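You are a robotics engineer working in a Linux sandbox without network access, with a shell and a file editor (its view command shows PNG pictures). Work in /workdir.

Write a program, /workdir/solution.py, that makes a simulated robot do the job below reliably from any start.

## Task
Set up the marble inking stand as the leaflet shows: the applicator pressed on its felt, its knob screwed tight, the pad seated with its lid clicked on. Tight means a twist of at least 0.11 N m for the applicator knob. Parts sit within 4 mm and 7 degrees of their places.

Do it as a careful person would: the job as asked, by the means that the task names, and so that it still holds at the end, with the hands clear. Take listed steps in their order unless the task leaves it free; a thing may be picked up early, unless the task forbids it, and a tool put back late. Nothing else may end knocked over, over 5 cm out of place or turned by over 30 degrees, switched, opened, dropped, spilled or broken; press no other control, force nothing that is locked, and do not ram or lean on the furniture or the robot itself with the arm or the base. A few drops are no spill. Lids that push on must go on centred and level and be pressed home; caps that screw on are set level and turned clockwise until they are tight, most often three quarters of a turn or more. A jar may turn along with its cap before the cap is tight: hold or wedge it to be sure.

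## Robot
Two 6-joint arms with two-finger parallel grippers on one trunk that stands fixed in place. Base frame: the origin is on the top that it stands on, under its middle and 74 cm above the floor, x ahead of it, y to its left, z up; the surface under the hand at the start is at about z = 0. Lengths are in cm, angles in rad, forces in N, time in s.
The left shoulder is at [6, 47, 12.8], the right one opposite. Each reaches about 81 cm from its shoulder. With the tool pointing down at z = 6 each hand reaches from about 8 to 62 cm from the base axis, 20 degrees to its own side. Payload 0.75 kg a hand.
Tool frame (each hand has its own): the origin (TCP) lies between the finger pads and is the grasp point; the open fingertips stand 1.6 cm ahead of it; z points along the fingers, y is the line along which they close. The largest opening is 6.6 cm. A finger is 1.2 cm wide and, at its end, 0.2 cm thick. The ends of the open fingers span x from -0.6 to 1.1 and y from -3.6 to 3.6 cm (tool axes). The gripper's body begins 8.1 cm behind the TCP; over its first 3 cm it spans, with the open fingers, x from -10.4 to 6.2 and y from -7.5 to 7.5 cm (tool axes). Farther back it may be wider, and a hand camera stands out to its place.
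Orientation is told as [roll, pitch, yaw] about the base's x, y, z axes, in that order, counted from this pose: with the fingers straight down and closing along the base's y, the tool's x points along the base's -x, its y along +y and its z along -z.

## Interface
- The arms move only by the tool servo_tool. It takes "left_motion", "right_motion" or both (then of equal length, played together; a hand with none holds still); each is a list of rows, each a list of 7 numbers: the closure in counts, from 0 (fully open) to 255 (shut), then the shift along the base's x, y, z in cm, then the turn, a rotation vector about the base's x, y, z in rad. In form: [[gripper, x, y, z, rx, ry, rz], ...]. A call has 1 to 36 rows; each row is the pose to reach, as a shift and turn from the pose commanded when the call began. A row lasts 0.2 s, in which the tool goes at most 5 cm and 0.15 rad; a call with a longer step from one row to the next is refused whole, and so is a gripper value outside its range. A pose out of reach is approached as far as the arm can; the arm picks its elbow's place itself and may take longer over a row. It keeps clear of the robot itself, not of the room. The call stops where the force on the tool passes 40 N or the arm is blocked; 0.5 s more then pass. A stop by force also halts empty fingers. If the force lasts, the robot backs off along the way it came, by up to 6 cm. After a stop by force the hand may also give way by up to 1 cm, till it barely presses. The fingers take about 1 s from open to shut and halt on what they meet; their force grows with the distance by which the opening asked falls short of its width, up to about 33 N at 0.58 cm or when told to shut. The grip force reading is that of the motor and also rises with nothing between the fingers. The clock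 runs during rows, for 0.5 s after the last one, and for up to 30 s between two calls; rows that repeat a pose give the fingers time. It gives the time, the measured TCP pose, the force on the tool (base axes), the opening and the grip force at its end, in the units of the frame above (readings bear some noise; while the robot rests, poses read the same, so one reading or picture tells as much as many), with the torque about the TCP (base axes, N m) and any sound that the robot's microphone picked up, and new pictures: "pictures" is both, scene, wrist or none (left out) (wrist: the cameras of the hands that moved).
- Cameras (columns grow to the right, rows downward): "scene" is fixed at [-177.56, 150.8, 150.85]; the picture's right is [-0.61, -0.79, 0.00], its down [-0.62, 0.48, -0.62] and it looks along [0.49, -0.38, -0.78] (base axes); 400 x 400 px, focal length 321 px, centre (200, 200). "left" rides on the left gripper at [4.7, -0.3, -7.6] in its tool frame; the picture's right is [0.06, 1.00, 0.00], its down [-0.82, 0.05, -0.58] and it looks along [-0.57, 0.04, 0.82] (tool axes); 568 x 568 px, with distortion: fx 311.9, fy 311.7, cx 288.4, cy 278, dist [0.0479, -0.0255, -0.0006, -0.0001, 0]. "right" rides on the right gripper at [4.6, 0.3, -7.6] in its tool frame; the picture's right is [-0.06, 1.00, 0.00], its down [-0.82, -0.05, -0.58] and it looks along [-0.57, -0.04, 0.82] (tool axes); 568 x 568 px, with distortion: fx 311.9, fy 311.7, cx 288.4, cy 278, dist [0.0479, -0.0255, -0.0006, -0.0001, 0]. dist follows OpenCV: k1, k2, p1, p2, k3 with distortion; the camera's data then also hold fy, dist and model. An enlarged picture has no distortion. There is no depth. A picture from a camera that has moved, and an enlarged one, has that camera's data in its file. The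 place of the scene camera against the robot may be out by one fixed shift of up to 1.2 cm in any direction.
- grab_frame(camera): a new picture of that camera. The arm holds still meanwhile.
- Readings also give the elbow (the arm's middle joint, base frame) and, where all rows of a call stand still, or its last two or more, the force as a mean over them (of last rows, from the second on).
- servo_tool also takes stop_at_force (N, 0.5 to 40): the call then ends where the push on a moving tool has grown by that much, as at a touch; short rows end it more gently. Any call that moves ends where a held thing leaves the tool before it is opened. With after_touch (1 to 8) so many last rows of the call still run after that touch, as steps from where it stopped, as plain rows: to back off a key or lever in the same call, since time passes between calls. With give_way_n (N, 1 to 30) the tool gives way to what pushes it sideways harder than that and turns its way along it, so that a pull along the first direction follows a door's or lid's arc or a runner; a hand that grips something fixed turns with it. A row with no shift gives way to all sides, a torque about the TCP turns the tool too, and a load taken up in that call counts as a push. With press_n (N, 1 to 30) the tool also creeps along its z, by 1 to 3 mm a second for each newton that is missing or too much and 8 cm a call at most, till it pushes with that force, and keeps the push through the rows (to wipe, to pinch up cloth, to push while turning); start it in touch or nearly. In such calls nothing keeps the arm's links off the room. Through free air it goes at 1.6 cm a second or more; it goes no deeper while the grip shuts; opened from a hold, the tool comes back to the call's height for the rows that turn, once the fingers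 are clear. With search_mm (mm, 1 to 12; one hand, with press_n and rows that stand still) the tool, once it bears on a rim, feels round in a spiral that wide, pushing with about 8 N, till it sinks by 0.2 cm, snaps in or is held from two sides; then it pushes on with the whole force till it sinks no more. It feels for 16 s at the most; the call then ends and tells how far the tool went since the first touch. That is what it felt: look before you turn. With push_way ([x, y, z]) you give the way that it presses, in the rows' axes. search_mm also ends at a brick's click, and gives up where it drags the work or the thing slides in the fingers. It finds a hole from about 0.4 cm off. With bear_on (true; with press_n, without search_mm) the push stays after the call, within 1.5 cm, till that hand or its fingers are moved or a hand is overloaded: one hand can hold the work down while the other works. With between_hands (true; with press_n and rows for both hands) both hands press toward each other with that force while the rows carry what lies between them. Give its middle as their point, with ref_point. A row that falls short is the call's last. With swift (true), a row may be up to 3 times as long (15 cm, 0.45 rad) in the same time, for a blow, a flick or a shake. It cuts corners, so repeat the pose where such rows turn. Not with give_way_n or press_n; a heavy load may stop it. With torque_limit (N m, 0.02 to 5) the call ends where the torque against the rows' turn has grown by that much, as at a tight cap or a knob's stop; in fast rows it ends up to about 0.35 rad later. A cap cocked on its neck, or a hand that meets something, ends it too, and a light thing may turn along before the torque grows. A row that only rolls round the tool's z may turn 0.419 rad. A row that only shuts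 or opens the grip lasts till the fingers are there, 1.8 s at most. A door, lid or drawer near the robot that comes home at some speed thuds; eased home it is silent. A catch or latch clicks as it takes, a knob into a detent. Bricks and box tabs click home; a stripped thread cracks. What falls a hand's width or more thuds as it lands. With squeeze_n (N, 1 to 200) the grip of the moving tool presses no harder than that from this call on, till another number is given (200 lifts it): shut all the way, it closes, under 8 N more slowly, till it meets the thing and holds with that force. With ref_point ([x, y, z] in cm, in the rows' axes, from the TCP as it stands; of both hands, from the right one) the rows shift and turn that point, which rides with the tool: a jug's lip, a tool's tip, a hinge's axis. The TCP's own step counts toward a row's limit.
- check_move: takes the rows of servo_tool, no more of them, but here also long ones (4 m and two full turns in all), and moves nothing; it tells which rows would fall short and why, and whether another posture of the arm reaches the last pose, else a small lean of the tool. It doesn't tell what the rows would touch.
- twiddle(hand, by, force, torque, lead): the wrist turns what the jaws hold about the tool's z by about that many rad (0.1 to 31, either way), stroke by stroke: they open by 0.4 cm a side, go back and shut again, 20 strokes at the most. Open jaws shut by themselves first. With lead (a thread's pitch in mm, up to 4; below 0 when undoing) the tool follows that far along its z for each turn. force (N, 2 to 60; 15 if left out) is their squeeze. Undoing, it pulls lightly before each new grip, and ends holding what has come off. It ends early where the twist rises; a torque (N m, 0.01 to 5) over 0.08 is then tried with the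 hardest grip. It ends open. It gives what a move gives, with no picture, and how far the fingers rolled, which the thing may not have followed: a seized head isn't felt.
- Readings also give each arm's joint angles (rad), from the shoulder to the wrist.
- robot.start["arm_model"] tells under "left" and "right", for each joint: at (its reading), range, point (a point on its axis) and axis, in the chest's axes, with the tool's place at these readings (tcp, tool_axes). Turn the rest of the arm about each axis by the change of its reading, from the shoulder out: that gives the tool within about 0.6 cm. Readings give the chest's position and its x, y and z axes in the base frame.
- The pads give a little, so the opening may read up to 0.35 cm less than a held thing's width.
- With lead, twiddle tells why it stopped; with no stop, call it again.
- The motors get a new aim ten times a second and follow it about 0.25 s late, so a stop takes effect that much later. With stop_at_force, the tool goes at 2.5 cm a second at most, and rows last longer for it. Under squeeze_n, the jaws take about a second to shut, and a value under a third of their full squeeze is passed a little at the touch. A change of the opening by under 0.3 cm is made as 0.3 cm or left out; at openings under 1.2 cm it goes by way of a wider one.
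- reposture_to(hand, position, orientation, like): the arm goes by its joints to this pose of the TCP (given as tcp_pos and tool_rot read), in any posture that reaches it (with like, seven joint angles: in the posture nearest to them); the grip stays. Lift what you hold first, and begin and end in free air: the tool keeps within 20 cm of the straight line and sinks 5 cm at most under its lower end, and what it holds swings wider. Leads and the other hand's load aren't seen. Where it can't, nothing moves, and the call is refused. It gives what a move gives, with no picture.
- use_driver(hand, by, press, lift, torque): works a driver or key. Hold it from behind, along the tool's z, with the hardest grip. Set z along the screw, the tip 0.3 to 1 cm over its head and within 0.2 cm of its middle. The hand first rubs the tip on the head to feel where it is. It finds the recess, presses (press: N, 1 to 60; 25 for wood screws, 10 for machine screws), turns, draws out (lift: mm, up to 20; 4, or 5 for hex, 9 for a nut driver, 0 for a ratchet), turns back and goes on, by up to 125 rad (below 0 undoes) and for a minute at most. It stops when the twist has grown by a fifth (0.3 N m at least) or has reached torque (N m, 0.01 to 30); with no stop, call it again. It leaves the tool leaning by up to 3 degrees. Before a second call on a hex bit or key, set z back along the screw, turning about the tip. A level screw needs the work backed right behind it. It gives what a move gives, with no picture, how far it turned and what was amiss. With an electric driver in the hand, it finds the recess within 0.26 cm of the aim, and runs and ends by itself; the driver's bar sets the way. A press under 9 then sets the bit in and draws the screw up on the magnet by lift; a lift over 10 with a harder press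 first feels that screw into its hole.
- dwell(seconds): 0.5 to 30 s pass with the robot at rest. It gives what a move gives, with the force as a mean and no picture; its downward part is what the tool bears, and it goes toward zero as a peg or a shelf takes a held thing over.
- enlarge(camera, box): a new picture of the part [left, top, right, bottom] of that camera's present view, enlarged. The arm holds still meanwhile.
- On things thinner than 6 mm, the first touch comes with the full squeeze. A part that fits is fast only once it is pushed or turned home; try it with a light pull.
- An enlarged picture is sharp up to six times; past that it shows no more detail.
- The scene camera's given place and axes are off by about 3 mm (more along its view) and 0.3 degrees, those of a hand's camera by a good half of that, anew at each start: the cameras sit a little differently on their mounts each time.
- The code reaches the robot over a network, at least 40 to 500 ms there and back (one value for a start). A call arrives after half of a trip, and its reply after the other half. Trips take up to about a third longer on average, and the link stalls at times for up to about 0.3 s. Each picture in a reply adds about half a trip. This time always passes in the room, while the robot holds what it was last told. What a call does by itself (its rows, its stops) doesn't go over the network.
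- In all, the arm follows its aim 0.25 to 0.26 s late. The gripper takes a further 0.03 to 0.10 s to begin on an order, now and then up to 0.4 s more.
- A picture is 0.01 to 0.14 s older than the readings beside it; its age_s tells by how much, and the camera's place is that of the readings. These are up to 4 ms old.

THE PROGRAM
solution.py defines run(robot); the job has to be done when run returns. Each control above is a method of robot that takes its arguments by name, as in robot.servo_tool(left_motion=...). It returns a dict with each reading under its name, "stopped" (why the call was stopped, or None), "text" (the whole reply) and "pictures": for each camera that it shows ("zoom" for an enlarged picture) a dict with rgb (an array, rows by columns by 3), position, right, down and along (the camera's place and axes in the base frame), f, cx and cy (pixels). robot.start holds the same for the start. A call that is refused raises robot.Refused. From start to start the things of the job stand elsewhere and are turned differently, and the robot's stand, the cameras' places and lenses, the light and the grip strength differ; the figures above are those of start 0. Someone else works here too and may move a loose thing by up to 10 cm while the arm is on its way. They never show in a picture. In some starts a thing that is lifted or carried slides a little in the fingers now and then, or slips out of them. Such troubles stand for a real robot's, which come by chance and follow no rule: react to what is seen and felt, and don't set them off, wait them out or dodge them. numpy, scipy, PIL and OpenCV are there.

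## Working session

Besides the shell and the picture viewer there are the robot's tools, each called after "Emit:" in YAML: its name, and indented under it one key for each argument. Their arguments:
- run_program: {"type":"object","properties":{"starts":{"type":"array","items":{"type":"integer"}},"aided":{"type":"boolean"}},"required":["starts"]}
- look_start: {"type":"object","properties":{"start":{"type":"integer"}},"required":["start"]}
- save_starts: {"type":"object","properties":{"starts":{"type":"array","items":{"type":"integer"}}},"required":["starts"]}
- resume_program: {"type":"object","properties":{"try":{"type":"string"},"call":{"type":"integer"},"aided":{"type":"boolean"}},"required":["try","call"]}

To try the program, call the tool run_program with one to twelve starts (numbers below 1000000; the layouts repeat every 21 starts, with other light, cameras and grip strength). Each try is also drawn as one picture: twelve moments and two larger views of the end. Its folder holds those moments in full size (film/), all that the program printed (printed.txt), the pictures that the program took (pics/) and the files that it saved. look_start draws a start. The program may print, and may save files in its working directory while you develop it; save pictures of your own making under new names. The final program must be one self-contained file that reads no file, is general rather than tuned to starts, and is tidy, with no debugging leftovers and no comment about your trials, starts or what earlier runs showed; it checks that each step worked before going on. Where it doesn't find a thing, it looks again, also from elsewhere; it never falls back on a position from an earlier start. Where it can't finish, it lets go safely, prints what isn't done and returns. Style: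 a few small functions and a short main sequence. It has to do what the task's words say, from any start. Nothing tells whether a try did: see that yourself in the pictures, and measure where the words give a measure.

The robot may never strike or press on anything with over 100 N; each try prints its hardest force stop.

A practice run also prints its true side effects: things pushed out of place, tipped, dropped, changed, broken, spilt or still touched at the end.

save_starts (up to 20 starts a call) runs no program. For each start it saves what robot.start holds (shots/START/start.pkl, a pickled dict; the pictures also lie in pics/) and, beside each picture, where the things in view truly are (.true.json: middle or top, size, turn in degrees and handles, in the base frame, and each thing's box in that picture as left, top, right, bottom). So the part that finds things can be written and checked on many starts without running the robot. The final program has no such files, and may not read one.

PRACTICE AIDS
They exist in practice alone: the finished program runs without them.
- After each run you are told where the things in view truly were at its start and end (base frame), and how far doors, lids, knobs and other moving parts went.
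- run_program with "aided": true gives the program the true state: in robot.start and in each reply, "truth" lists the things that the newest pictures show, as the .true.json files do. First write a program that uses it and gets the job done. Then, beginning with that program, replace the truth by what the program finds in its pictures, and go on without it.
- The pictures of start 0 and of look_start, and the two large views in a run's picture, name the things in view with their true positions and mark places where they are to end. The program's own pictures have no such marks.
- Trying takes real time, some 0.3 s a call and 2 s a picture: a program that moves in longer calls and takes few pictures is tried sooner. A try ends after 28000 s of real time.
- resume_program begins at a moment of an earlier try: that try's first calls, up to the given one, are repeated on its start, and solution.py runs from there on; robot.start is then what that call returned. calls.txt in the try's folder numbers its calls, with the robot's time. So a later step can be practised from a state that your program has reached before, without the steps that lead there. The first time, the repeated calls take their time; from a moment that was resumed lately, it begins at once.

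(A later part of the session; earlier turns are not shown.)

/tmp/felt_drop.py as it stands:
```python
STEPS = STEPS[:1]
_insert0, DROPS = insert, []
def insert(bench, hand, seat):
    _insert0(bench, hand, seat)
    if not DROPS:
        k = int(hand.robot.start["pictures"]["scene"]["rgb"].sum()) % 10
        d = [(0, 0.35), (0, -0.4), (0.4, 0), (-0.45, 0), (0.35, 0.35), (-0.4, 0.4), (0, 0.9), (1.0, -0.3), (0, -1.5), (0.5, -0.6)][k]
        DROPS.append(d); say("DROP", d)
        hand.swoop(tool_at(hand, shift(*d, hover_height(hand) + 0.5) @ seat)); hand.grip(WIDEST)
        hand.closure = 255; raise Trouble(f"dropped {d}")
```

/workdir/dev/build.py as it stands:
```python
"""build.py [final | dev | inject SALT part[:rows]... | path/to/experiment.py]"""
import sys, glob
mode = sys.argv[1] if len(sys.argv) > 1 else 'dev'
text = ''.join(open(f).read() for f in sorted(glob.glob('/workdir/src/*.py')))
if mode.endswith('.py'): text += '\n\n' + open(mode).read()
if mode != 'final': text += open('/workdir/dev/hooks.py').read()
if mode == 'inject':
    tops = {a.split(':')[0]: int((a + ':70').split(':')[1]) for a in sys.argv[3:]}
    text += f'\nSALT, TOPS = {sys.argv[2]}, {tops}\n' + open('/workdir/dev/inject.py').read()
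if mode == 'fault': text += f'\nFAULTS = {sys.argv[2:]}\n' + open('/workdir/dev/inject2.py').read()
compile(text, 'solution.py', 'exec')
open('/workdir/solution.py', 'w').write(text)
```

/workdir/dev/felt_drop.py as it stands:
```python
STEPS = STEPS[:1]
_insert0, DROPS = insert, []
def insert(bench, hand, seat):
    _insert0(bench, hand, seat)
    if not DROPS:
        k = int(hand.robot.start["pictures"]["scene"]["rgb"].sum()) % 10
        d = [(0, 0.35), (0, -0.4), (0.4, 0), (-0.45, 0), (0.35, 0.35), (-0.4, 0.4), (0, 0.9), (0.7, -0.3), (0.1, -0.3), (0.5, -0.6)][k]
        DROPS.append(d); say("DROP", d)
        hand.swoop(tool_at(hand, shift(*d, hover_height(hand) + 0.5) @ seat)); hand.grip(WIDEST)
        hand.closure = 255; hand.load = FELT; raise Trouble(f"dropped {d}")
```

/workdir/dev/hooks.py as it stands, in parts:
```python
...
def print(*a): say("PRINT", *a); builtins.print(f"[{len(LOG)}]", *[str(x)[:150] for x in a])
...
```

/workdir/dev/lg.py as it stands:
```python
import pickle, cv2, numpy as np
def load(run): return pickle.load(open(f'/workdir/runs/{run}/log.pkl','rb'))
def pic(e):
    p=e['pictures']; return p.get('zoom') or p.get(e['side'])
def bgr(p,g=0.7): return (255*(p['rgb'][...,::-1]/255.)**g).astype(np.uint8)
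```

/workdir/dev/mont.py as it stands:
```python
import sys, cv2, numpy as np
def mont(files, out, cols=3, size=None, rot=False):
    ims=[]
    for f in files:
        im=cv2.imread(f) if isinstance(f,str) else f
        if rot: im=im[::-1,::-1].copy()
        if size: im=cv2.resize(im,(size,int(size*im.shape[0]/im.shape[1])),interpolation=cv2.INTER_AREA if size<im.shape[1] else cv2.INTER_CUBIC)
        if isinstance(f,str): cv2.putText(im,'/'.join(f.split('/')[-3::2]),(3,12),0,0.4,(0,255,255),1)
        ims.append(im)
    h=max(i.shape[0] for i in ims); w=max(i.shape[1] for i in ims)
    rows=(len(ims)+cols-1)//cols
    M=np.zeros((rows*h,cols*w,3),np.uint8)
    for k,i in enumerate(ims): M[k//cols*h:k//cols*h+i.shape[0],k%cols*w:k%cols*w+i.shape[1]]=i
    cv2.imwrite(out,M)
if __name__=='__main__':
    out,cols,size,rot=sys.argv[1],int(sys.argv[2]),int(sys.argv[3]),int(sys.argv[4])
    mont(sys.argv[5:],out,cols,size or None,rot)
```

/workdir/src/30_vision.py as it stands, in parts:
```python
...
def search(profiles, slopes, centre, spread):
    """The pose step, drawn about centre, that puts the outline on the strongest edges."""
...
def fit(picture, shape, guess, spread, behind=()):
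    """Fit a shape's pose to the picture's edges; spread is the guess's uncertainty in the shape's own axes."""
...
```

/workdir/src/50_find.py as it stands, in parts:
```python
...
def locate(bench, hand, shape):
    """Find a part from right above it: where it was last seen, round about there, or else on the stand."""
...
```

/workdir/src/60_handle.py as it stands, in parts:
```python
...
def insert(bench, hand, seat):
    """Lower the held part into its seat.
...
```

Emit:
run_program:
  starts: [306,316,317,319,320,321]
  aided: true

```text
start 306: the program ran to its end; ended at 178 s after 74 calls; force stops 0; side effects: none; picture: runs/047_start306/film.png
truly, at the start (base frame, cm): marble inking stand middle [16.8, -2.8, 1.1], turned -90.0 degrees; applicator block middle [22.9, 12.6, 1.5], turned -151.0 degrees; small solvent pad middle [21.9, -20.2, 1.2], turned 151.0 degrees; solvent pad lid middle [-3.3, -21.9, 1.5], turned -19.0 degrees; craft foil roll middle [63.0, -58.0, 7.5], turned 90.0 degrees; blank tag carton middle [62.0, 43.0, 3.0], turned -98.0 degrees; inking leaflet middle [43.5, -4.7, 13.3], turned -99.0 degrees
truly, at the end (base frame, cm): marble inking stand middle [16.8, -2.7, 1.1], turned -90.0 degrees; white blending felt middle [16.7, 1.8, 1.6], turned -90.0 degrees; applicator block middle [22.9, 12.6, 1.5], turned -151.0 degrees; small solvent pad middle [21.9, -20.2, 1.2], turned 151.0 degrees; solvent pad lid middle [-3.3, -21.9, 1.5], turned -19.0 degrees; applicator parts board middle [7.8, 19.9, 0.8], turned -95.0 degrees; solvent pad board middle [4.3, -26.6, 0.4], turned -92.0 degrees; inking leaflet middle [43.5, -4.7, 13.3], turned -99.0 degrees
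[38] felt: dropped (0.7, -0.3)
[74] The inking stand is set up.

start 316: the program ran to its end; ended at 167 s after 71 calls; force stops 0; side effects: none; picture: runs/047_start316/film.png
truly, at the start (base frame, cm): marble inking stand middle [21.2, 0.2, 1.1], turned -90.0 degrees; applicator block middle [2.0, 23.7, 1.5], turned -114.0 degrees; small solvent pad middle [5.1, -19.2, 1.9], turned 155.0 degrees; craft foil roll middle [68.0, -53.0, 7.5], turned 90.0 degrees; applicator parts board middle [17.5, 21.0, 0.8], turned -89.0 degrees; solvent pad board middle [13.4, -27.0, 0.4], turned -98.0 degrees; blank tag carton middle [67.0, 48.0, 3.0], turned -98.0 degrees
truly, at the end (base frame, cm): marble inking stand middle [21.2, 0.2, 1.1], turned -90.0 degrees; white blending felt middle [21.1, 5.0, 1.6], turned -90.0 degrees; applicator block middle [2.0, 23.7, 1.5], turned -114.0 degrees; small solvent pad middle [5.1, -19.2, 1.9], turned 155.0 degrees; solvent pad lid middle [21.4, -22.0, 1.5], turned -151.0 degrees; solvent pad board middle [13.4, -27.0, 0.4], turned -98.0 degrees; applicator parts board middle [17.5, 21.0, 0.8], turned -89.0 degrees; inking leaflet middle [49.0, 1.3, 13.3], turned -96.0 degrees
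[36] felt: dropped (0, 0.9)
[71] The inking stand is set up.

start 317: the program ran to its end; ended at 180 s after 79 calls; force stops 0; side effects: none; picture: runs/047_start317/film.png
truly, at the start (base frame, cm): marble inking stand middle [20.0, -4.2, 1.1], turned -148.0 degrees; applicator block middle [25.6, 15.3, 2.1], turned 161.0 degrees; solvent pad lid middle [19.3, -19.3, 1.5], turned -29.0 degrees; craft foil roll middle [68.0, -53.0, 7.5], turned 90.0 degrees; applicator parts board middle [15.9, 25.7, 0.8], turned -86.0 degrees; solvent pad board middle [15.6, -25.9, 0.4], turned -94.0 degrees; inking leaflet middle [48.9, -6.0, 13.3], turned -110.0 degrees; blank tag carton middle [67.0, 48.0, 3.0], turned -98.0 degrees
truly, at the end (base frame, cm): marble inking stand middle [20.0, -4.1, 1.1], turned -148.0 degrees; white blending felt middle [24.0, -1.6, 1.6], turned -146.0 degrees; small solvent pad middle [5.2, -27.0, 1.8], turned -19.0 degrees; solvent pad lid middle [19.3, -19.3, 1.5], turned -29.0 degrees; solvent pad board middle [15.6, -25.9, 0.4], turned -94.0 degrees; applicator parts board middle [15.9, 25.7, 0.8], turned -86.0 degrees; inking leaflet middle [48.9, -6.0, 13.3], turned -110.0 degrees
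[41] felt: dropped (0.35, 0.35)
[79] The inking stand is set up.

start 319: the program ran to its end; ended at 162 s after 73 calls; force stops 0; side effects: none; picture: runs/047_start319/film.png
truly, at the start (base frame, cm): marble inking stand middle [19.7, 0.9, 1.1], turned 19.0 degrees; applicator block middle [20.6, 23.4, 2.3], turned -117.0 degrees; small solvent pad middle [13.1, -25.6, 2.0], turned 65.0 degrees; solvent pad lid middle [20.9, -14.5, 1.1], turned -31.0 degrees; craft foil roll middle [68.0, -53.0, 7.5], turned 90.0 degrees; solvent pad board middle [12.5, -26.7, 0.4], turned -97.0 degrees; blank tag carton middle [67.0, 48.0, 3.0], turned -98.0 degrees; applicator parts board middle [11.8, 23.8, 0.8], turned -70.0 degrees
truly, at the end (base frame, cm): marble inking stand middle [19.7, 0.9, 1.1], turned 19.0 degrees; white blending felt middle [15.3, -0.4, 1.6], turned 19.0 degrees; applicator block middle [20.6, 23.4, 2.3], turned -117.0 degrees; small solvent pad middle [13.1, -25.6, 2.0], turned 65.0 degrees; solvent pad lid middle [20.9, -14.5, 1.1], turned -31.0 degrees; solvent pad board middle [12.5, -26.7, 0.4], turned -97.0 degrees; applicator parts board middle [11.8, 23.8, 0.8], turned -70.0 degrees; inking leaflet middle [47.3, 8.5, 13.3], turned -72.0 degrees
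[36] felt: dropped (0, 0.35)
[73] The inking stand is set up.

start 320: the program ran to its end; ended at 183 s after 76 calls; force stops 0; side effects: none; picture: runs/047_start320/film.png
truly, at the start (base frame, cm): marble inking stand middle [22.1, -2.0, 1.1], turned 158.0 degrees; applicator block middle [22.8, 31.4, 1.9], turned -44.0 degrees; small solvent pad middle [5.4, -14.9, 1.7], turned -62.0 degrees; solvent pad lid middle [21.9, -16.4, 1.4], turned 150.0 degrees; craft foil roll middle [68.0, -53.0, 7.5], turned 90.0 degrees; applicator parts board middle [11.7, 26.6, 0.8], turned -79.0 degrees; inking leaflet middle [48.2, -12.8, 13.3], turned -80.0 degrees; solvent pad board middle [13.5, -24.4, 0.4], turned -110.0 degrees; blank tag carton middle [67.0, 48.0, 3.0], turned -98.0 degrees
truly, at the end (base frame, cm): marble inking stand middle [22.1, -1.9, 1.1], turned 158.0 degrees; white blending felt middle [26.3, -3.8, 1.6], turned 158.0 degrees; small solvent pad middle [5.4, -14.9, 1.7], turned -62.0 degrees; solvent pad lid middle [21.9, -16.4, 1.4], turned 150.0 degrees; solvent pad board middle [13.5, -24.4, 0.4], turned -110.0 degrees; applicator parts board middle [11.7, 26.6, 0.8], turned -79.0 degrees; inking leaflet middle [48.2, -12.8, 13.3], turned -80.0 degrees
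[37] felt: dropped (0, 0.35)
[76] The inking stand is set up.

start 321: the program ran to its end; ended at 166 s after 76 calls; force stops 0; side effects: none; picture: runs/047_start321/film.png
truly, at the start (base frame, cm): marble inking stand middle [22.5, 5.4, 1.1], turned 21.0 degrees; white blending felt middle [8.1, 21.6, 1.8], turned -91.0 degrees; applicator block middle [26.9, 28.5, 1.5], turned 77.0 degrees; small solvent pad middle [7.1, -15.4, 1.7], turned 97.0 degrees; applicator knob middle [11.6, 33.4, 2.2], turned -145.0 degrees; solvent pad lid middle [28.0, -22.1, 1.2], turned 92.0 degrees; craft foil roll middle [68.0, -53.0, 7.5], turned 90.0 degrees; solvent pad board middle [15.8, -25.1, 0.4], turned -104.0 degrees; applicator parts board middle [12.4, 26.0, 0.8], turned -91.0 degrees; blank tag carton middle [67.0, 48.0, 3.0], turned -98.0 degrees
truly, at the end (base frame, cm): marble inking stand middle [22.3, 5.9, 1.1], turned 19.0 degrees; white blending felt middle [17.7, 4.3, 1.6], turned 19.0 degrees; applicator block middle [26.9, 28.5, 1.5], turned 77.0 degrees; small solvent pad middle [7.1, -15.4, 1.7], turned 97.0 degrees; applicator knob middle [11.6, 33.4, 2.2], turned -145.0 degrees; solvent pad lid middle [28.0, -22.1, 1.2], turned 92.0 degrees; solvent pad board middle [15.8, -25.1, 0.4], turned -104.0 degrees; applicator parts board middle [12.4, 26.0, 0.8], turned -91.0 degrees; inking leaflet middle [49.2, 6.3, 13.3], turned -98.0 degrees
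[40] felt: dropped (-0.45, 0)
[76] The inking stand is set up.
```

```bash
cd /workdir
cp -r src old/src_047; awk -F'[][]' '($2>=195 && $2<=290)' runs/044_start215/out.txt | grep -v -e HEARD -e "take " -e line_up -e twist| cut -c1-135; grep -h " insert " runs/04[234]*/out.txt | grep -E "est \[ ?-?[0-9. -]+\]" | python3 -c "
import sys,re
n=0
for l in sys.stdin:
    t=re.search(r'true \[(.*?)\]',l)
    if t and 5<float(t[1].split()[2])<9 : n+=1
print('descents ending high (knob ones incl.)',n)"; python3 dev/build.py dev
```

```text
[208] stand right [21.7 -2.3  0.2  0.   0.   2.8] 0.95/0.88
[208] INSPECT block False [0.7 0.7 2.2] tilt 0.6 su 0.66/0.62 true [ 81.5  -1.9  -0.5 -14.    0. ]
[208] INSPECT block False [0.7 0.7 2.2] tilt 0.6 su 0.66/0.62 true [ 81.5  -1.9  -0.5 -14.    0. ]
[210]   locate block 4 [0. 0. 0.] lean 0 su 0.00/0.00 [([18.8, 0.1, 3.2], 0)]
[210]   locate block 13 [15.5  0.7  2.1] lean 19 su 0.59/1.00 [([18.8, 0.1, 3.2], 0)]
[210]   locate block 13 [18.4 -0.6  1.9] lean 3 su 0.80/1.00 [([18.8, 0.1, 3.2], 0)]
[212]   locate block 4 [18.6 -0.8  3. ] lean 2 su 0.94/1.00 [([18.8, 0.1, 3.2], 0)]
[212]   LOCATED block (array([18.6, -0.8,  3. ]), 2) ([18.8, 0.1, 3.2], 0)
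[225]   seize block right lean 9 w 3.48 Fz 5.8 [-4.   0.6  7.8]
[227]    hold block [ 1.4 -0.2 -4.   0.1  0.4  0.1] su 0.90/0.67 w 3.48 tips [-5.5  0.2 11.7]
[241]    insert [ 0.  -0.8  0.1  0.   0.3  0.4] st 0.92/0.16 est [ 0.  -0.8  0.1] true [-0.4 -0.5 -0.5  0.   1. ] Fz 8.7
[242]   press [-3.1, -13.5, 31.4] 
[255] INSPECT block True [ 0.1 -0.8 -1.1] tilt 1.5 su 0.90/0.96 true [-0.4 -0.5 -0.5  0.   0. ]
[265]    stroke 36 Mz 0.04 Fz 9.6 w 2.65 at [-1.3  0.1 39.7]
[271]    stroke 36 Mz 0.05 Fz 10.6 w 2.63 at [-0.8  0.8 39.7]
[277]    stroke 36 Mz 0.03 Fz 8.2 w 2.65 at [-0.4 -0.6 37.8]
[283]    stroke 36 Mz 0.03 Fz 8.5 w 2.65 at [-0.7 -0.9 36.1]
[290]    stroke 36 Mz 0.08 Fz 8.1 w 2.65 at [-0.8  0.7 36.3]
descents ending high (knob ones incl.) 31
```

```bash
cd /workdir && python3 - <<'E'
import pickle,glob,numpy as np
R=[]
for d in sorted(glob.glob('runs/0[2-9]*')):
    if d[5:8]<'029': continue
    try: ev=pickle.load(open(d+'/events.pkl','rb'))
    except Exception: continue
    for i,e in enumerate(ev):
        if e['shape']=='knob' and e['kind'] in('insert','miss_of') and e['truth'] is not None and abs(e['truth'][:2]).max()<8 and e['truth'][2]<11 and e['truth'][2]>-1 and ev[i-1]['kind']!='insert' and ev[i-1]['truth'] is not None and ev[i-1]['truth'][2]>11:
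            R.append((round(e['truth'][2],1),round(e['est'][2],1),round(np.hypot(*e['est'][:2]),1),round(np.hypot(*e['truth'][:2]),1),d[5:].replace('start',''),e['n']))
from collections import Counter
print(Counter(float(r[0]) for r in R)); print([tuple(map(str,r)) for r in R if r[0]>7 or r[1]>7.3 or r[2]>1.6]); print(np.percentile([r[2] for r in R],[50,90]))
E
python3 - <<'E'
import sys; sys.path.insert(0,'/workdir/dev')
from dv import *
L=load('044_start215')
for e in L[189:200]:
    if e['call']=='servo_tool': print(e['n'],len(e['args']['right_motion']),e['right_tcp_pos'],e['right_wrist_force'],e['right_gripper_width'])
E
```

```text
Counter({6.5: 50, 10.5: 8, 8.5: 5, 7.5: 1})
[('8.5', '9.1', '2.4', '2.2', '029_1', '161'), ('8.5', '9.1', '2.1', '0.9', '029_9', '178'), ('8.5', '8.4', '1.1', '0.3', '031_2', '181'), ('8.5', '8.8', '2.7', '4.8', '032_18', '468'), ('7.5', '9.1', '2.3', '2.7', '032_18', '476'), ('10.5', '9.4', '2.9', '3.1', '032_18', '488'), ('6.5', '6.0', '1.9', '1.2', '040_16', '304'), ('10.5', '11.0', '0.2', '0.6', '040_18', '269'), ('10.5', '8.4', '1.4', '2.0', '040_5', '262'), ('10.5', '8.5', '0.7', '0.6', '040_5', '285'), ('10.5', '8.5', '1.1', '1.6', '040_5', '294'), ('10.5', '8.2', '0.4', '1.6', '040_5', '309'), ('10.5', '10.9', '1.2', '1.9', '041_16', '259'), ('6.5', '6.0', '2.1', '0.5', '041_17', '487'), ('6.5', '6.2', '2.4', '1.3', '041_19', '151'), ('10.5', '8.0', '1.8', '3.3', '041_4', '329'), ('6.5', '5.6', '2.2', '1.5', '042_122', '155'), ('6.5', '6.6', '2.1', '1.0', '043_106', '176'), ('6.5', '6.6', '2.1', '1.0', '043_108', '185'), ('6.5', '6.5', '1.8', '0.6', '043_111', '142'), ('6.5', '7.4', '0.6', '1.7', '043_114', '171'), ('6.5', '6.3', '1.9', '1.4', '043_118', '173'), ('6.5', '6.5', '1.8', '1.6', '044_213', '183'), ('8.5', '8.1', '2.3',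 '2.8', '044_215', '194')]
[1.2  2.17]
190 13 [26.74, -3.31, 8.34] [0.4, 1.0, 2.0] 2.63
192 3 [26.79, -3.24, 7.89] [1.1, 2.4, 10.5] 2.65
193 11 [26.82, -3.16, 7.89] [0.5, 1.2, 9.1] 2.65
195 2 [26.81, -3.22, 7.89] [0.3, -0.5, 4.8] 2.65
196 2 [26.7, -3.42, 7.74] [-2.3, -3.1, -0.9] 2.63
197 36 [18.73, -0.87, 9.49] [1.1, 1.8, -4.2] 2.63
198 4 [19.03, -0.55, 7.78] [0.8, 1.9, 5.3] 2.63
199 2 [19.17, -0.45, 7.73] [0.2, -0.8, 17.3] 2.65
200 2 [19.18, -0.38, 7.73] [1.2, 1.6, 12.4] 2.65
```

```bash
cd /workdir && wc -l src/*.py && cat src/70_knob.py
```

```text
   56 src/10_geometry.py
   68 src/20_shapes.py
  255 src/30_vision.py
  206 src/40_arm.py
  140 src/50_find.py
  276 src/60_handle.py
  182 src/70_knob.py
   70 src/80_job.py
 1253 total


# ---------------------------------------------------------------- the knob

SPINS = [turn(z=angle) for angle in np.arange(24) * math.pi / 12]
THREAD, PITCH = 0.65, 0.1
TIGHT, ROLL_FRICTION = 0.16, 0.04
END_GRASPS = [shift(z=KNOB_TOP / 2) @ turn(z=pitch) @ turn(y=-math.pi / 2) @ turn(z=flip * math.pi) @ DOWN
              @ shift(z=0.4) @ np.linalg.inv(FINGERTIP) for pitch in (0, 0.25, -0.25, 0.5, -0.5) for flip in (0.5, -0.5)]


def side_grasps(slants, flips=(0,)):
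    """Tool poses on the side of the knob's head; the tool leans toward the knob's top by a slant."""
    return [shift(z=KNOB_HEAD + min(slant, 0) / 4) @ turn(z=roll) @ turn(y=slant - math.pi / 2) @ turn(z=flip) @ DOWN
            @ shift(z=0.75 - abs(roll)) @ np.linalg.inv(FINGERTIP)
            for slant, flip, roll in product(slants, flips, (0, 0.2, -0.2))]


def top_grasp(spin=0.0):
    return shift(z=HANDLING[KNOB].tips + FINGERTIP[2, 3]) @ turn(z=spin) @ DOWN


def set_down(bench, hand, goal):
    """Put the held knob down at a pose in the stand's frame."""
    carry(bench, hand, shift(z=SWOOP + 1.5) @ tool_at(hand, goal) @ shift(z=-7))
    for back, cm in ((7, 0.8), (3, 0.4), (0, 0.3)):
        if back != 3:
            check_hold(hand, 0.2)
        hand.swoop(shift(z=1.2) @ tool_at(hand, goal) @ shift(z=-back))
        miss = miss_of(bench, hand, goal, cm)
    hand.move(shift(z=-(goal[:3, :3] @ miss[:3])[2] - 0.1) @ hand.aim, step=0.4)
    hand.release()
    bench.known[KNOB] = hand.stand @ goal


def turn_knob_up(bench, hand, pose):
    """Stand the knob up in the empty large pocket; if it lies awkwardly or is on its head, first lay it there."""
    floor, steep = HANDLING[PAD].seat, side_grasps((0.7, 0.6, 0.8))

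    def is_steep(grasp):
        return any(grasp is option for option in steep)

    def goals(grasp):
        return [floor @ spin @ (np.eye(4) if is_steep(grasp) else ON_ITS_SIDE) for spin in SPINS]

    def goal_merit(goal, grasp):
        next_grasp = 0 if is_steep(grasp) else suitability(bench, hand, hand.stand @ goal @ steep[0])
        return suitability(bench, hand, hand.stand @ goal @ grasp) + next_grasp

    if pose[2, 2] < -0.8:
        grasps = side_grasps((-0.8, -0.9), (0, math.pi))
        pose = hand.stand @ shift(*between(hand.stand, pose)[:3, 3]) @ DOWN
        grasp = bench.rank(grasps, lambda option: max(goal_merit(goal, option) for goal in goals(option))
                           + max(grasp_merit(bench, hand, KNOB, pose @ spin, option) for spin in SPINS))[0]
        spin = bench.rank(SPINS, lambda option: grasp_merit(bench, hand, KNOB, pose @ option, grasp))[0]
        seize(bench, hand, KNOB, pose @ spin, [grasp])
    else:
        grasps = steep + side_grasps((0, 0.2, 0.4, -0.2, -0.4), (0, math.pi)) + END_GRASPS
        seize(bench, hand, KNOB, pose, grasps, lambda grasp: 4.5 * is_steep(grasp))
    lift(hand)
    set_down(bench, hand, bench.rank(goals(hand.grasp), lambda goal: goal_merit(goal, hand.grasp))[0])


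def stand_knob_up(bench, hand, shape):
    """Leave the knob standing upright, and give its pose."""
    bench.seated.pop(shape, None)
    for turns_left in (3, 2, 1, 0):
        pose = locate(bench, hand, shape)
        if lean(pose) < 0.6:
            if over_stand(hand, shape, pose):
                bench.seated[shape] = between(hand.stand, pose)
            return pose
        if turns_left:
            turn_knob_up(bench, hand, pose)
    raise Trouble("the knob does not stand up")


def rolled(hand, tool, spin):
    """The tool pose with the wrist rolled to an angle."""
    return tool @ turn(z=spin - joints_for(hand.side, tool)[5])


def free_roll(hand):
    """First and last angle of the longest stretch over which the wrist has room to roll over the stud."""
    tool = hand.stand @ HANDLING[KNOB].seat @ top_grasp()
    spins = np.arange(-2.8, 2.85, 0.1)
    rooms = np.array([min(clearance(hand.side, rolled(hand, tool, spin)), 32 - reach_ahead(rolled(hand, tool, spin)))
                      for spin in spins])
    free = groupby(zip(spins, rooms >= min(1, np.percentile(rooms, 70))), key=lambda pair: pair[1])
    stretch = max((list(group) for ok, group in free if ok), key=len)
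    return stretch[0][0], stretch[-1][0]


def steady_twist(hand):
    readings = [hand.twist]
    for _ in range(4):
        hand.follow([hand.aim])
        readings.append(hand.twist)
    return np.mean(readings)


def tighten(hand, friction):
    """Turn on in small steps until the twist is well over what counts as tight; tells whether it got there."""
    for _ in range(14):
        twist = steady_twist(hand) - friction
        if twist > TIGHT:
            break
        hand.follow([hand.aim @ turn(z=0.04)])
    return twist > 0.85 * TIGHT


def regrip(hand, pose, roll):
    """Take the knob on the stud anew: centred, and no lower than its head, or the fingers would prise the block up."""
    tool = rolled(hand, hand.stand @ pose @ shift(z=0.3) @ top_grasp(), roll)
    for _ in range(5):
        hand.swoop(tool, hand.stand[:3, 2])
        miss = between(tool, hand.pose)[:3, 3]
        if np.linalg.norm(miss[:2]) < 0.13 and abs(miss[2]) < 0.25:
            break
    hand.pinch(KNOB.size[1])


def screw(bench, hand):
    """Turn the knob that stands on the stud, stroke by stroke, until it is tight."""
    seat, (first, last) = HANDLING[KNOB].seat, free_roll(hand)
    frictions, height = [ROLL_FRICTION], between(seat, bench.seated[KNOB])[2, 3]
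    while height > -3 * PITCH:
        pose, stroke = shift(z=max(0, height)) @ seat, max(last - 0.6 - first, (last - first) / 2)
        if hand.holds:
            stroke = min(stroke, 2)
        else:
            hand.travel(shift(z=SWOOP) @ rolled(hand, hand.stand @ pose @ top_grasp(), first), 0)
            if len(frictions) == 1:
                track_stand(bench, hand, hand.look(), 0.8)
            regrip(hand, pose, first)
        bench.seated[KNOB] = pose
        hand.follow([shift(z=-0.04 * angle) @ hand.aim @ turn(z=angle)
                     for angle in np.linspace(0, stroke, math.ceil(stroke / 0.14) + 1)[1:]], torque_limit=0.1)
        friction = np.median(frictions)
        if (hand.reading["stopped"] or hand.twist - friction > 0.08) and tighten(hand, friction):
            return
        frictions.append(hand.twist)
        height -= PITCH * stroke / (2 * math.pi)
        hand.grip(KNOB.size[1] + 1.7)
    raise Trouble("the knob does not get tight")


def stud_is_bare(bench, hand):
    """Whether the steel stud shows on the seated block."""
    seat = HANDLING[KNOB].seat
    picture = look_over(bench, hand, (hand.stand @ seat)[:3, 3], np.arange(8) * math.pi / 4, 14)
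    track_stand(bench, hand, picture)
    colours = picture.inside(place(hand.stand @ seat, turned((0.6, 0.2), (0.6, 1.05))))
    return not colours.size or np.percentile(colours @ STEEL, 90) > 0.2


def put_knob_on(bench, hand):
    """Set the upright knob on the stud, with the wrist rolled back for the first stroke."""
    seat, pose = HANDLING[KNOB].seat, stand_knob_up(bench, hand, KNOB)
    bench.seated.pop(KNOB, None)
    upright = hand.stand @ shift(*between(hand.stand, pose)[:3, 3])
    seize(bench, hand, KNOB, upright, [top_grasp(k * math.pi / 4) for k in range(8)])
    lift(hand)
    start = between(hand.stand, rolled(hand, tool_at(hand, seat), free_roll(hand)[0]) @ hand.held)
    insert(bench, hand, seat @ shift(z=THREAD) @ turn(z=heading(start)))
    hand.load = None


def fit_knob(bench, hand, shape):
    """Put the knob on the block and screw it tight; after trouble, first see what still sits where."""
    seat = HANDLING[shape].seat
    if bench.troubles and seat_taken(bench, hand, bench.view, BLOCK) is None:
        fit_flat(bench, hand, BLOCK_UNDER_KNOB)
    if not bench.troubles or stud_is_bare(bench, hand):
        put_knob_on(bench, hand)
    if shape not in bench.seated or not np.allclose(bench.seated[shape][:2], seat[:2]):
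        bench.seated[shape] = seat @ shift(z=THREAD)
    bench.known[shape] = hand.stand @ seat
    screw(bench, hand)
    hand.release()
    bench.seated[shape] = seat
    inspect(bench, hand, BLOCK)
```

```bash
cd /workdir && cat src/60_handle.py
```

```text
# ---------------------------------------------------------------- taking

@dataclass
class Handling:
    """How a part is held and put in; lengths in cm."""
    seat: np.ndarray    # its place in the stand's frame
    tips: float         # height of the fingertips over its underside
    rim: float          # height over the seat at which it can first catch on something
    play: float         # how closely it has to be lined up
    sunk: float         # height over the seat below which it counts as in
    asides: list        # steps (tool axes) that show it against a plain background over its seat
    squeeze: float = 200
    press: tuple = ()


HANDLING = {
    FELT: Handling(shift(SMALL_POCKET, 0, POCKET_FLOOR), -0.1, 0.65, 0.08, 0.25, [], squeeze=10),
    BLOCK: Handling(shift(SMALL_POCKET, 0, POCKET_FLOOR + 0.3), 0.8, 0.4, 0.055, 0.25, [(0.8, 0)], press=(30, 27, 27)),
    KNOB: Handling(shift(SMALL_POCKET, 0, POCKET_FLOOR + 0.3 + BLOCK_TOP), 1.65, 0.3, 0.06, 0.16, [(0, 5), (0, -5)]),
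    PAD: Handling(shift(LARGE_POCKET, 0, POCKET_FLOOR), 0.85, 0.65, 0.055, 0.25, [(1.0, 0)]),
    LID: Handling(shift(LARGE_POCKET, 0, POCKET_FLOOR + PAD_SHOULDER), 0.45, 0.65, 0.06, 0.7, [(1.2, 0)], press=(18, 28)),
}


def flat_grasps(shape):
    """Tool poses in a flat part's frame.

    The felt may also be taken near an end, or by its ends; a block under its knob so that the camera sees past that.
    """
    spots = [(0, -0.4)] + (shape is FELT) * [(0, 1.8), (0, -1.8), (0.5, 0), (0.5, 1), (0.5, -1)]
    pitches = (-0.15, -0.3, -0.45) if shape.veils else (0, 0.15, -0.15, 0.3, -0.3, 0.45, -0.45)
    return [turn(z=(across + flip) * math.pi) @ shift(along, 0, HANDLING[shape].tips) @ turn(y=pitch) @ DOWN
            @ np.linalg.inv(FINGERTIP) for (across, along), flip, pitch in product(spots, (0, 1), pitches)]


def width_of(shape, grasp):
    return np.ptp(shape.points @ grasp[:3, 1])


def grasp_merit(bench, hand, shape, pose, grasp):
    """A good grasp suits the arm, is upright and central, and keeps both fingertips high."""
    tool, width = pose @ grasp, width_of(shape, grasp)
    tips = place(tool @ FINGERTIP, [[0, side * (width / 2 + 0.6), 0] for side in (-1, 1)])
    return (suitability(bench, hand, tool) + 0.5 * min(0, clearance(hand.side, tool @ shift(z=-7 - SWOOP)))
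            - 3 * lean(tool @ DOWN) + 4 * tips[:, 2].min() - 0.4 * (width + np.linalg.norm((grasp @ FINGERTIP)[:2, 3])))


def seize(bench, hand, shape, pose, grasps, later_merit=lambda grasp: 0):
    """Close in on a part while watching it, and grip it."""
    for grasp in bench.rank(grasps, lambda option: grasp_merit(bench, hand, shape, pose, option) + later_merit(option))[:6]:
        hand.travel(pose @ grasp @ shift(z=-7 - SWOOP))
        if hand.reaches(pose @ grasp):
            break
    for back, cm in ((7, 0.7), (3.5, 0.4), (0.7, 0.2), (0.7, 0.2), (0.7, 0.2)):
        if back == 3.5:
            hand.grip(width_of(shape, grasp) + 2)
        hand.swoop(pose @ grasp @ shift(z=-back), -(pose @ grasp)[:3, 2])
        picture = hand.look()
        seen = refit(picture, shape, pose, doubt(shape, cm))
        if seen.support < (0.45 if fills(picture, shape, seen.pose) else 0.8):
            raise Trouble(f"the {shape.name} has moved")
        pose = bench.known[shape] = seen.pose
        miss = between(pose @ grasp, picture.tool)[:3, 3]
        if back < 1 and abs(miss[:2]).max() < 0.15:
            break
    hand.move(hand.aim @ shift(z=-miss[2]), step=0.3)
    hand.ease_off()
    hand.pinch(width_of(shape, grasp), HANDLING[shape].squeeze)
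    hand.load, hand.grasp, hand.held = shape, grasp, between(hand.pose, pose)


def lift(hand):
    hand.move(shift(z=4) @ hand.aim)
    check_hold(hand, 0.3)


def check_hold(hand, cm):
    """See how the part now sits in the fingers: they keep it centred and square, but it can slide and pitch."""
    shape, picture = hand.load, hand.look()
    guess = picture.tool @ offset(as_step(hand.held @ hand.grasp) * [1, 0, 1, 0, 1, 0]) @ np.linalg.inv(hand.grasp)
    across = abs(hand.grasp[:3, 1])
    freedom = np.r_[1 - 0.8 * across, 0.3 + 0.7 * across]
    seen = fit(picture, shape, guess, doubt(shape, cm) * freedom)
    if seen.support < 0.65:
        seen = best_fit([seen, fit(picture, shape, guess, doubt(shape, 0.8) * freedom)])
    if seen.support < 0.45 or not hand.holds:
        raise Trouble(f"the {shape.name} has slipped in the fingers")
    hand.held = between(picture.tool, seen.pose)


# ---------------------------------------------------------------- placing

HOVER, BOARD_TOP, HEADROOM = 0.25, 0.8, 3.0
DETOURS = [np.zeros(2)] + [far * turn(z=k * math.pi / 4)[:2, 0] for far in (5, 10) for k in range(8)]


def tool_at(hand, goal):
    """The tool pose that brings the held part to a pose in the stand's frame."""
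    return hand.stand @ goal @ np.linalg.inv(hand.held)


def obstacles(bench, hand):
    """Upright cylinders (x, y, top, radius) round the boards and the things on the table."""
    loose = [(shape, shift(z=BOARD_TOP) @ pose) for shape, pose in bench.known.items()
             if shape not in (STAND, hand.load, *bench.seated)]
    clouds = [place(pose, shape.points) for shape, pose in [(STAND, hand.stand), *bench.on_stand(hand.stand), *loose]]
    return np.array([[0, 0, BOARD_TOP, 100]] + [
        [*cloud.mean(axis=0)[:2], cloud[:, 2].max(), np.linalg.norm((cloud - cloud.mean(axis=0))[:, :2], axis=1).max()]
        for cloud in clouds])


def skim(hand, way, things):
    """The way at the least heights at which the hand and its load clear the things, rising in good time."""
    balls = np.vstack([HAND, np.pad(place(hand.held, hand.load.points[::7]), ((0, 0), (0, 1)))])
    centres, spots = np.array([place(tool, balls[:, :3]) for tool in way])[:, :, None], np.array(way)[:, :3, 3]
    near = np.linalg.norm(centres[..., :2] - things[:, :2], axis=-1) < balls[:, 3:] + things[:, 3] + 1.5
    rises = np.where(near, things[:, 2] + HEADROOM + balls[:, 3:] - centres[..., 2], -np.inf).max(axis=(1, 2))
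    heights = (spots[:, 2] + rises - cdist(spots[:, :2], spots[:, :2])).max(axis=1)
    return [shift(z=height - tool[2, 3]) @ tool for height, tool in zip(heights, way)]


def carry(bench, hand, end):
    """Carry the held part low, round other things rather than over them, so that a slip does no harm."""
    direct, things = [hand.aim, *joint_path(hand.side, hand.aim, end)], obstacles(bench, hand)
    bulges = np.sin(np.linspace(0, math.pi, len(direct)))
    ways = [(skim(hand, [shift(*bulge * detour) @ tool for bulge, tool in zip(bulges, direct)], things), detour)
            for detour in DETOURS]
    way, _ = max(ways, key=lambda option: comfort(hand, *option[0][::2]) - np.array(option[0])[:, 2, 3].mean()
                 - 0.08 * np.linalg.norm(option[1]))
    hand.move(*way, end, step=2.5)


def miss_of(bench, hand, goal, cm=0.3):
    """Look at the stand and tell by how much the held part misses a pose in its frame."""
    picture = hand.look()
    track_stand(bench, hand, picture, cm, [(hand.load, picture.tool @ hand.held)])
    return as_step(between(hand.stand @ goal, picture.tool @ hand.held))


def hover_height(hand):
    """How high over its seat the held part, and the fingertips beside it, are just clear of the rim."""
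    tips = place(between(hand.held, FINGERTIP), list(product((-0.5, 0.5), (-2, 2), [0])))
    return HANDLING[hand.load].rim + HOVER - min(0, tips[:, 2].min())


def line_up(bench, hand, seat, slack):
    """Let the held part hover just over its seat; tells whether it is closely enough in line to go in."""
    shape, how = hand.load, HANDLING[hand.load]
    above = shift(z=SWOOP + 1) @ tool_at(hand, seat)
    if how.asides:
        hand.move(above, max((above @ shift(*step) for step in how.asides), key=lambda tool: comfort(hand, tool)))
        check_hold(hand, 0.2)
    for attempt, extra in enumerate((1.5, 0, 0, 0, 0, 0)):
        hover = shift(z=hover_height(hand) + extra) @ seat
        hand.swoop(tool_at(hand, hover), hand.stand[:3, 2])
        miss = miss_of(bench, hand, hover, 0.5 if extra else 0.3)
        sideways = abs(miss[:2]) + (shape is not KNOB) * abs(miss[5]) * np.array(shape.size[1::-1]) / 2
        if not extra and sideways.max() < how.play + slack + 0.005 * attempt and abs(miss[2]) < HOVER:
            return True
    return False


def insert(bench, hand, seat):
    """Lower the held part into its seat.

    The felt is let drop the last bit. The knob gets a twist to and fro that helps it onto the stud, and only one
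    go, since it may bring the block up with it.
    """
    carry(bench, hand, shift(z=SWOOP + 1) @ tool_at(hand, seat))
    slack = 0
    for _ in range(6):
        if not line_up(bench, hand, seat, slack):
            slack += 0.02
        elif hand.load is FELT:
            return
        else:
            hand.move(shift(*-(hover_height(hand) + 0.2) * hand.stand[:3, 2]) @ hand.aim, step=0.4)
            if hand.load is KNOB:
                hand.move(hand.aim @ turn(z=0.6), shift(z=-0.1) @ hand.aim)
            if miss_of(bench, hand, seat)[2] < HANDLING[hand.load].sunk:
                return
            if hand.load is KNOB:
                break
    raise Trouble(f"the {hand.load.name} would not go in")


def press(bench, hand, shape):
    """Press a part home: the block with a firm push, the lid until it clicks."""
    for force in HANDLING[shape].press:
        hand.command([hand.aim] * 25, press_n=force)
        clicked = any(sound in either.sounds for either in bench.hands for sound in ("snap", "click"))
        if clicked if shape is LID else hand.push > 0.9 * force:
            return
    if HANDLING[shape].press:
        raise Trouble(f"the {shape.name} did not go home")


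def seats(shape):
    return [HANDLING[shape].seat @ flip for flip in (np.eye(4), HALF_TURN)]


def seat_taken(bench, hand, picture, shape):
    """The seat in which the picture shows a flat part to sit, or None if it matches better lying on the rim."""
    cover = [(KNOB, hand.stand @ bench.seated.get(KNOB, HANDLING[KNOB].seat))] * (shape is not FELT)
    nudges = [shift(), shift(0.7, 0, 0.3), shift(-0.7, 0, 0.3), shift(0, 0.7, 0.3), shift(0, -0.7, 0.3)]
    seat, seen = max(((seat, fit(picture, shape, hand.stand @ nudge @ seat, doubt(shape, 0.3), cover))
                      for seat, nudge in product(seats(shape)[:2 if shape is LID else 1], nudges)),
                     key=lambda option: option[1].support)
    miss = as_step(between(hand.stand @ seat, seen.pose))
    square = np.linalg.norm(miss[:2]) < 0.3 and -0.8 < miss[2] < 0.5 and np.linalg.norm(miss[3:]) < 0.11
    return seat if square and seen.support > 0.6 and fills(picture, shape, seen.pose) else None


def inspect(bench, hand, shape):
    """See that a flat part sits in its seat now that the hand has let go."""
    picture, seat = hand.look(), HANDLING[shape].seat
    bench.known[shape] = hand.stand @ seat
    track_stand(bench, hand, picture, also_behind=[(shape, hand.stand @ seat)] * (shape is not FELT))
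    if seat_taken(bench, hand, picture, shape) is None:
        raise Trouble(f"the {shape.name} does not sit in its place")
    bench.seated[shape] = seat


def put_in(bench, hand, shape):
    """Take a flat part and put it in its seat, with the camera over the stand's near end."""

    def seat_merit(seat, grasp):
        return suitability(bench, hand, hand.stand @ seat @ grasp) + np.sign(seat[0, 3]) * (seat @ grasp)[0, 0]

    seize(bench, hand, shape, locate(bench, hand, shape), flat_grasps(shape),
          lambda grasp: max(seat_merit(seat, grasp) for seat in seats(shape)))
    lift(hand)
    insert(bench, hand, max(seats(shape), key=lambda seat: seat_merit(seat, np.linalg.inv(hand.held))))


def square_up(bench, hand, quarter_turns):
    """Push a felt that hangs on the rim into its pocket, with the fingertips sliding on the stand's top."""
    top = shift(SMALL_POCKET, 0, STAND_TOP)
    grasps = [turn(z=(flip + quarter_turns / 2) * math.pi) @ turn(y=pitch) @ DOWN @ np.linalg.inv(FINGERTIP)
              for flip, pitch in product((0, 1), (0, 0.2, -0.2, 0.4, -0.4))]
    grasp = max(grasps, key=lambda option: grasp_merit(bench, hand, FELT, hand.stand @ top, option))
    hand.travel(shift(z=3 + SWOOP) @ hand.stand @ top @ grasp)
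    for height, cm in ((3, 1), (0.7, 0.5), (0.7, 0.3)):
        hand.swoop(shift(z=height) @ hand.stand @ top @ grasp)
        track_stand(bench, hand, hand.look(), cm, [(STRAY_FELT, hand.stand @ top)])
    hand.move(shift(z=-0.6) @ hand.aim, step=0.3)
    hand.follow([hand.aim] * 10, press_n=2)
    hand.grip(width_of(FELT, grasp) - 0.1)
    hand.release()


def fit_felt(bench, hand, shape):
    """Drop the felt into its pocket, or square it up if it already lies over that."""
    if bench.troubles % 4 and fills(bench.view, shape, hand.stand @ HANDLING[shape].seat):
        for quarter_turns in (1, 0):
            square_up(bench, hand, quarter_turns)
    else:
        put_in(bench, hand, shape)
        hand.release()
    inspect(bench, hand, shape)


def fit_flat(bench, hand, shape):
    """Put the block, the pad or the lid in, unless it already sits there, and press it home."""
    bench.seated.pop(shape, None)
    last_seen_there = bench.troubles and over_stand(hand, shape, bench.known[shape])
    seat = seat_taken(bench, hand, bench.view, shape) if last_seen_there else None
    if seat is None:
        put_in(bench, hand, shape)
    else:
        seize(bench, hand, shape, hand.stand @ seat, flat_grasps(shape))
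    press(bench, hand, shape)
    hand.release()
    inspect(bench, hand, shape)
```

```bash
cd /workdir && cat src/80_job.py
```

```text
# ---------------------------------------------------------------- the job

STEPS = [(FELT, fit_felt, "the felt laid in the small pocket"),
         (KNOB, stand_knob_up, "the knob stood up ready"),
         (BLOCK, fit_flat, "the applicator pressed on its felt"),
         (KNOB, fit_knob, "the knob screwed tight"),
         (PAD, fit_flat, "the pad seated in the large pocket"),
         (LID, fit_flat, "the lid clicked on")]
ATTEMPTS = 8


def let_go(bench, hand):
    """After trouble: put back what the hand still holds, or note where it was lost, and draw the hand back."""
    hand.ease_off()
    if hand.load and hand.holds:
        tool = bench.known[hand.load] @ np.linalg.inv(hand.held)
        carry(bench, hand, shift(z=SWOOP + 2) @ tool)
        for height in (3, 2, 1, 0.2):
            if hand.push < 2 * TOUCH:
                hand.move(shift(z=height) @ tool)
    elif hand.load:
        bench.known[hand.load] = shift(*hand.pose[:2, 3], 1) @ turn(z=heading(hand.pose))
    hand.release()


def nearer_first(bench, shape):
    """The hands, the one first that has to stretch less for a part and its seat; the knob's seat counts more."""
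    points = np.array([bench.known[shape][:2, 3], (bench.known[STAND] @ HANDLING[shape].seat)[:2, 3]])
    extra = [0, 4 * (shape is KNOB)]
    return sorted(bench.hands, key=lambda hand: max(np.linalg.norm(points - shoulder(hand.side)[:2], axis=1) + extra))


def persist(robot, bench, shape, step):
    """Do one step with the nearer hand, trying again after trouble; tells whether it got done."""
    lost = not bench.known
    for bench.troubles in range(ATTEMPTS):
        try:
            for hand in bench.hands:
                if hand.closure:
                    let_go(bench, hand)
            if lost:
                survey(bench)
            hand, other = nearer_first(bench, shape)
            if not np.allclose(other.aim, other.rest, atol=0.01):
                other.travel(other.rest)
            if hand.stand is None or bench.troubles:
                study_stand(bench, hand)
            step(bench, hand, shape)
            return True
        except (Trouble, robot.Refused) as trouble:
            print(f"{shape.name}: {trouble}")
            lost = isinstance(trouble, Lost) or not bench.known
    return False


def run(robot):
    bench, undone = Bench(robot), list(STEPS)
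    while undone and persist(robot, bench, *undone[0][:2]):
        undone.pop(0)
    for hand in bench.hands:
        with suppress(Trouble, robot.Refused):
            if hand.closure:
                let_go(bench, hand)
        with suppress(Trouble, robot.Refused):
            if hand.closure:
                hand.release()
            hand.travel(hand.rest)
    print("Not done: " + ", ".join(text for *_, text in undone) if undone else "The inking stand is set up.")
```

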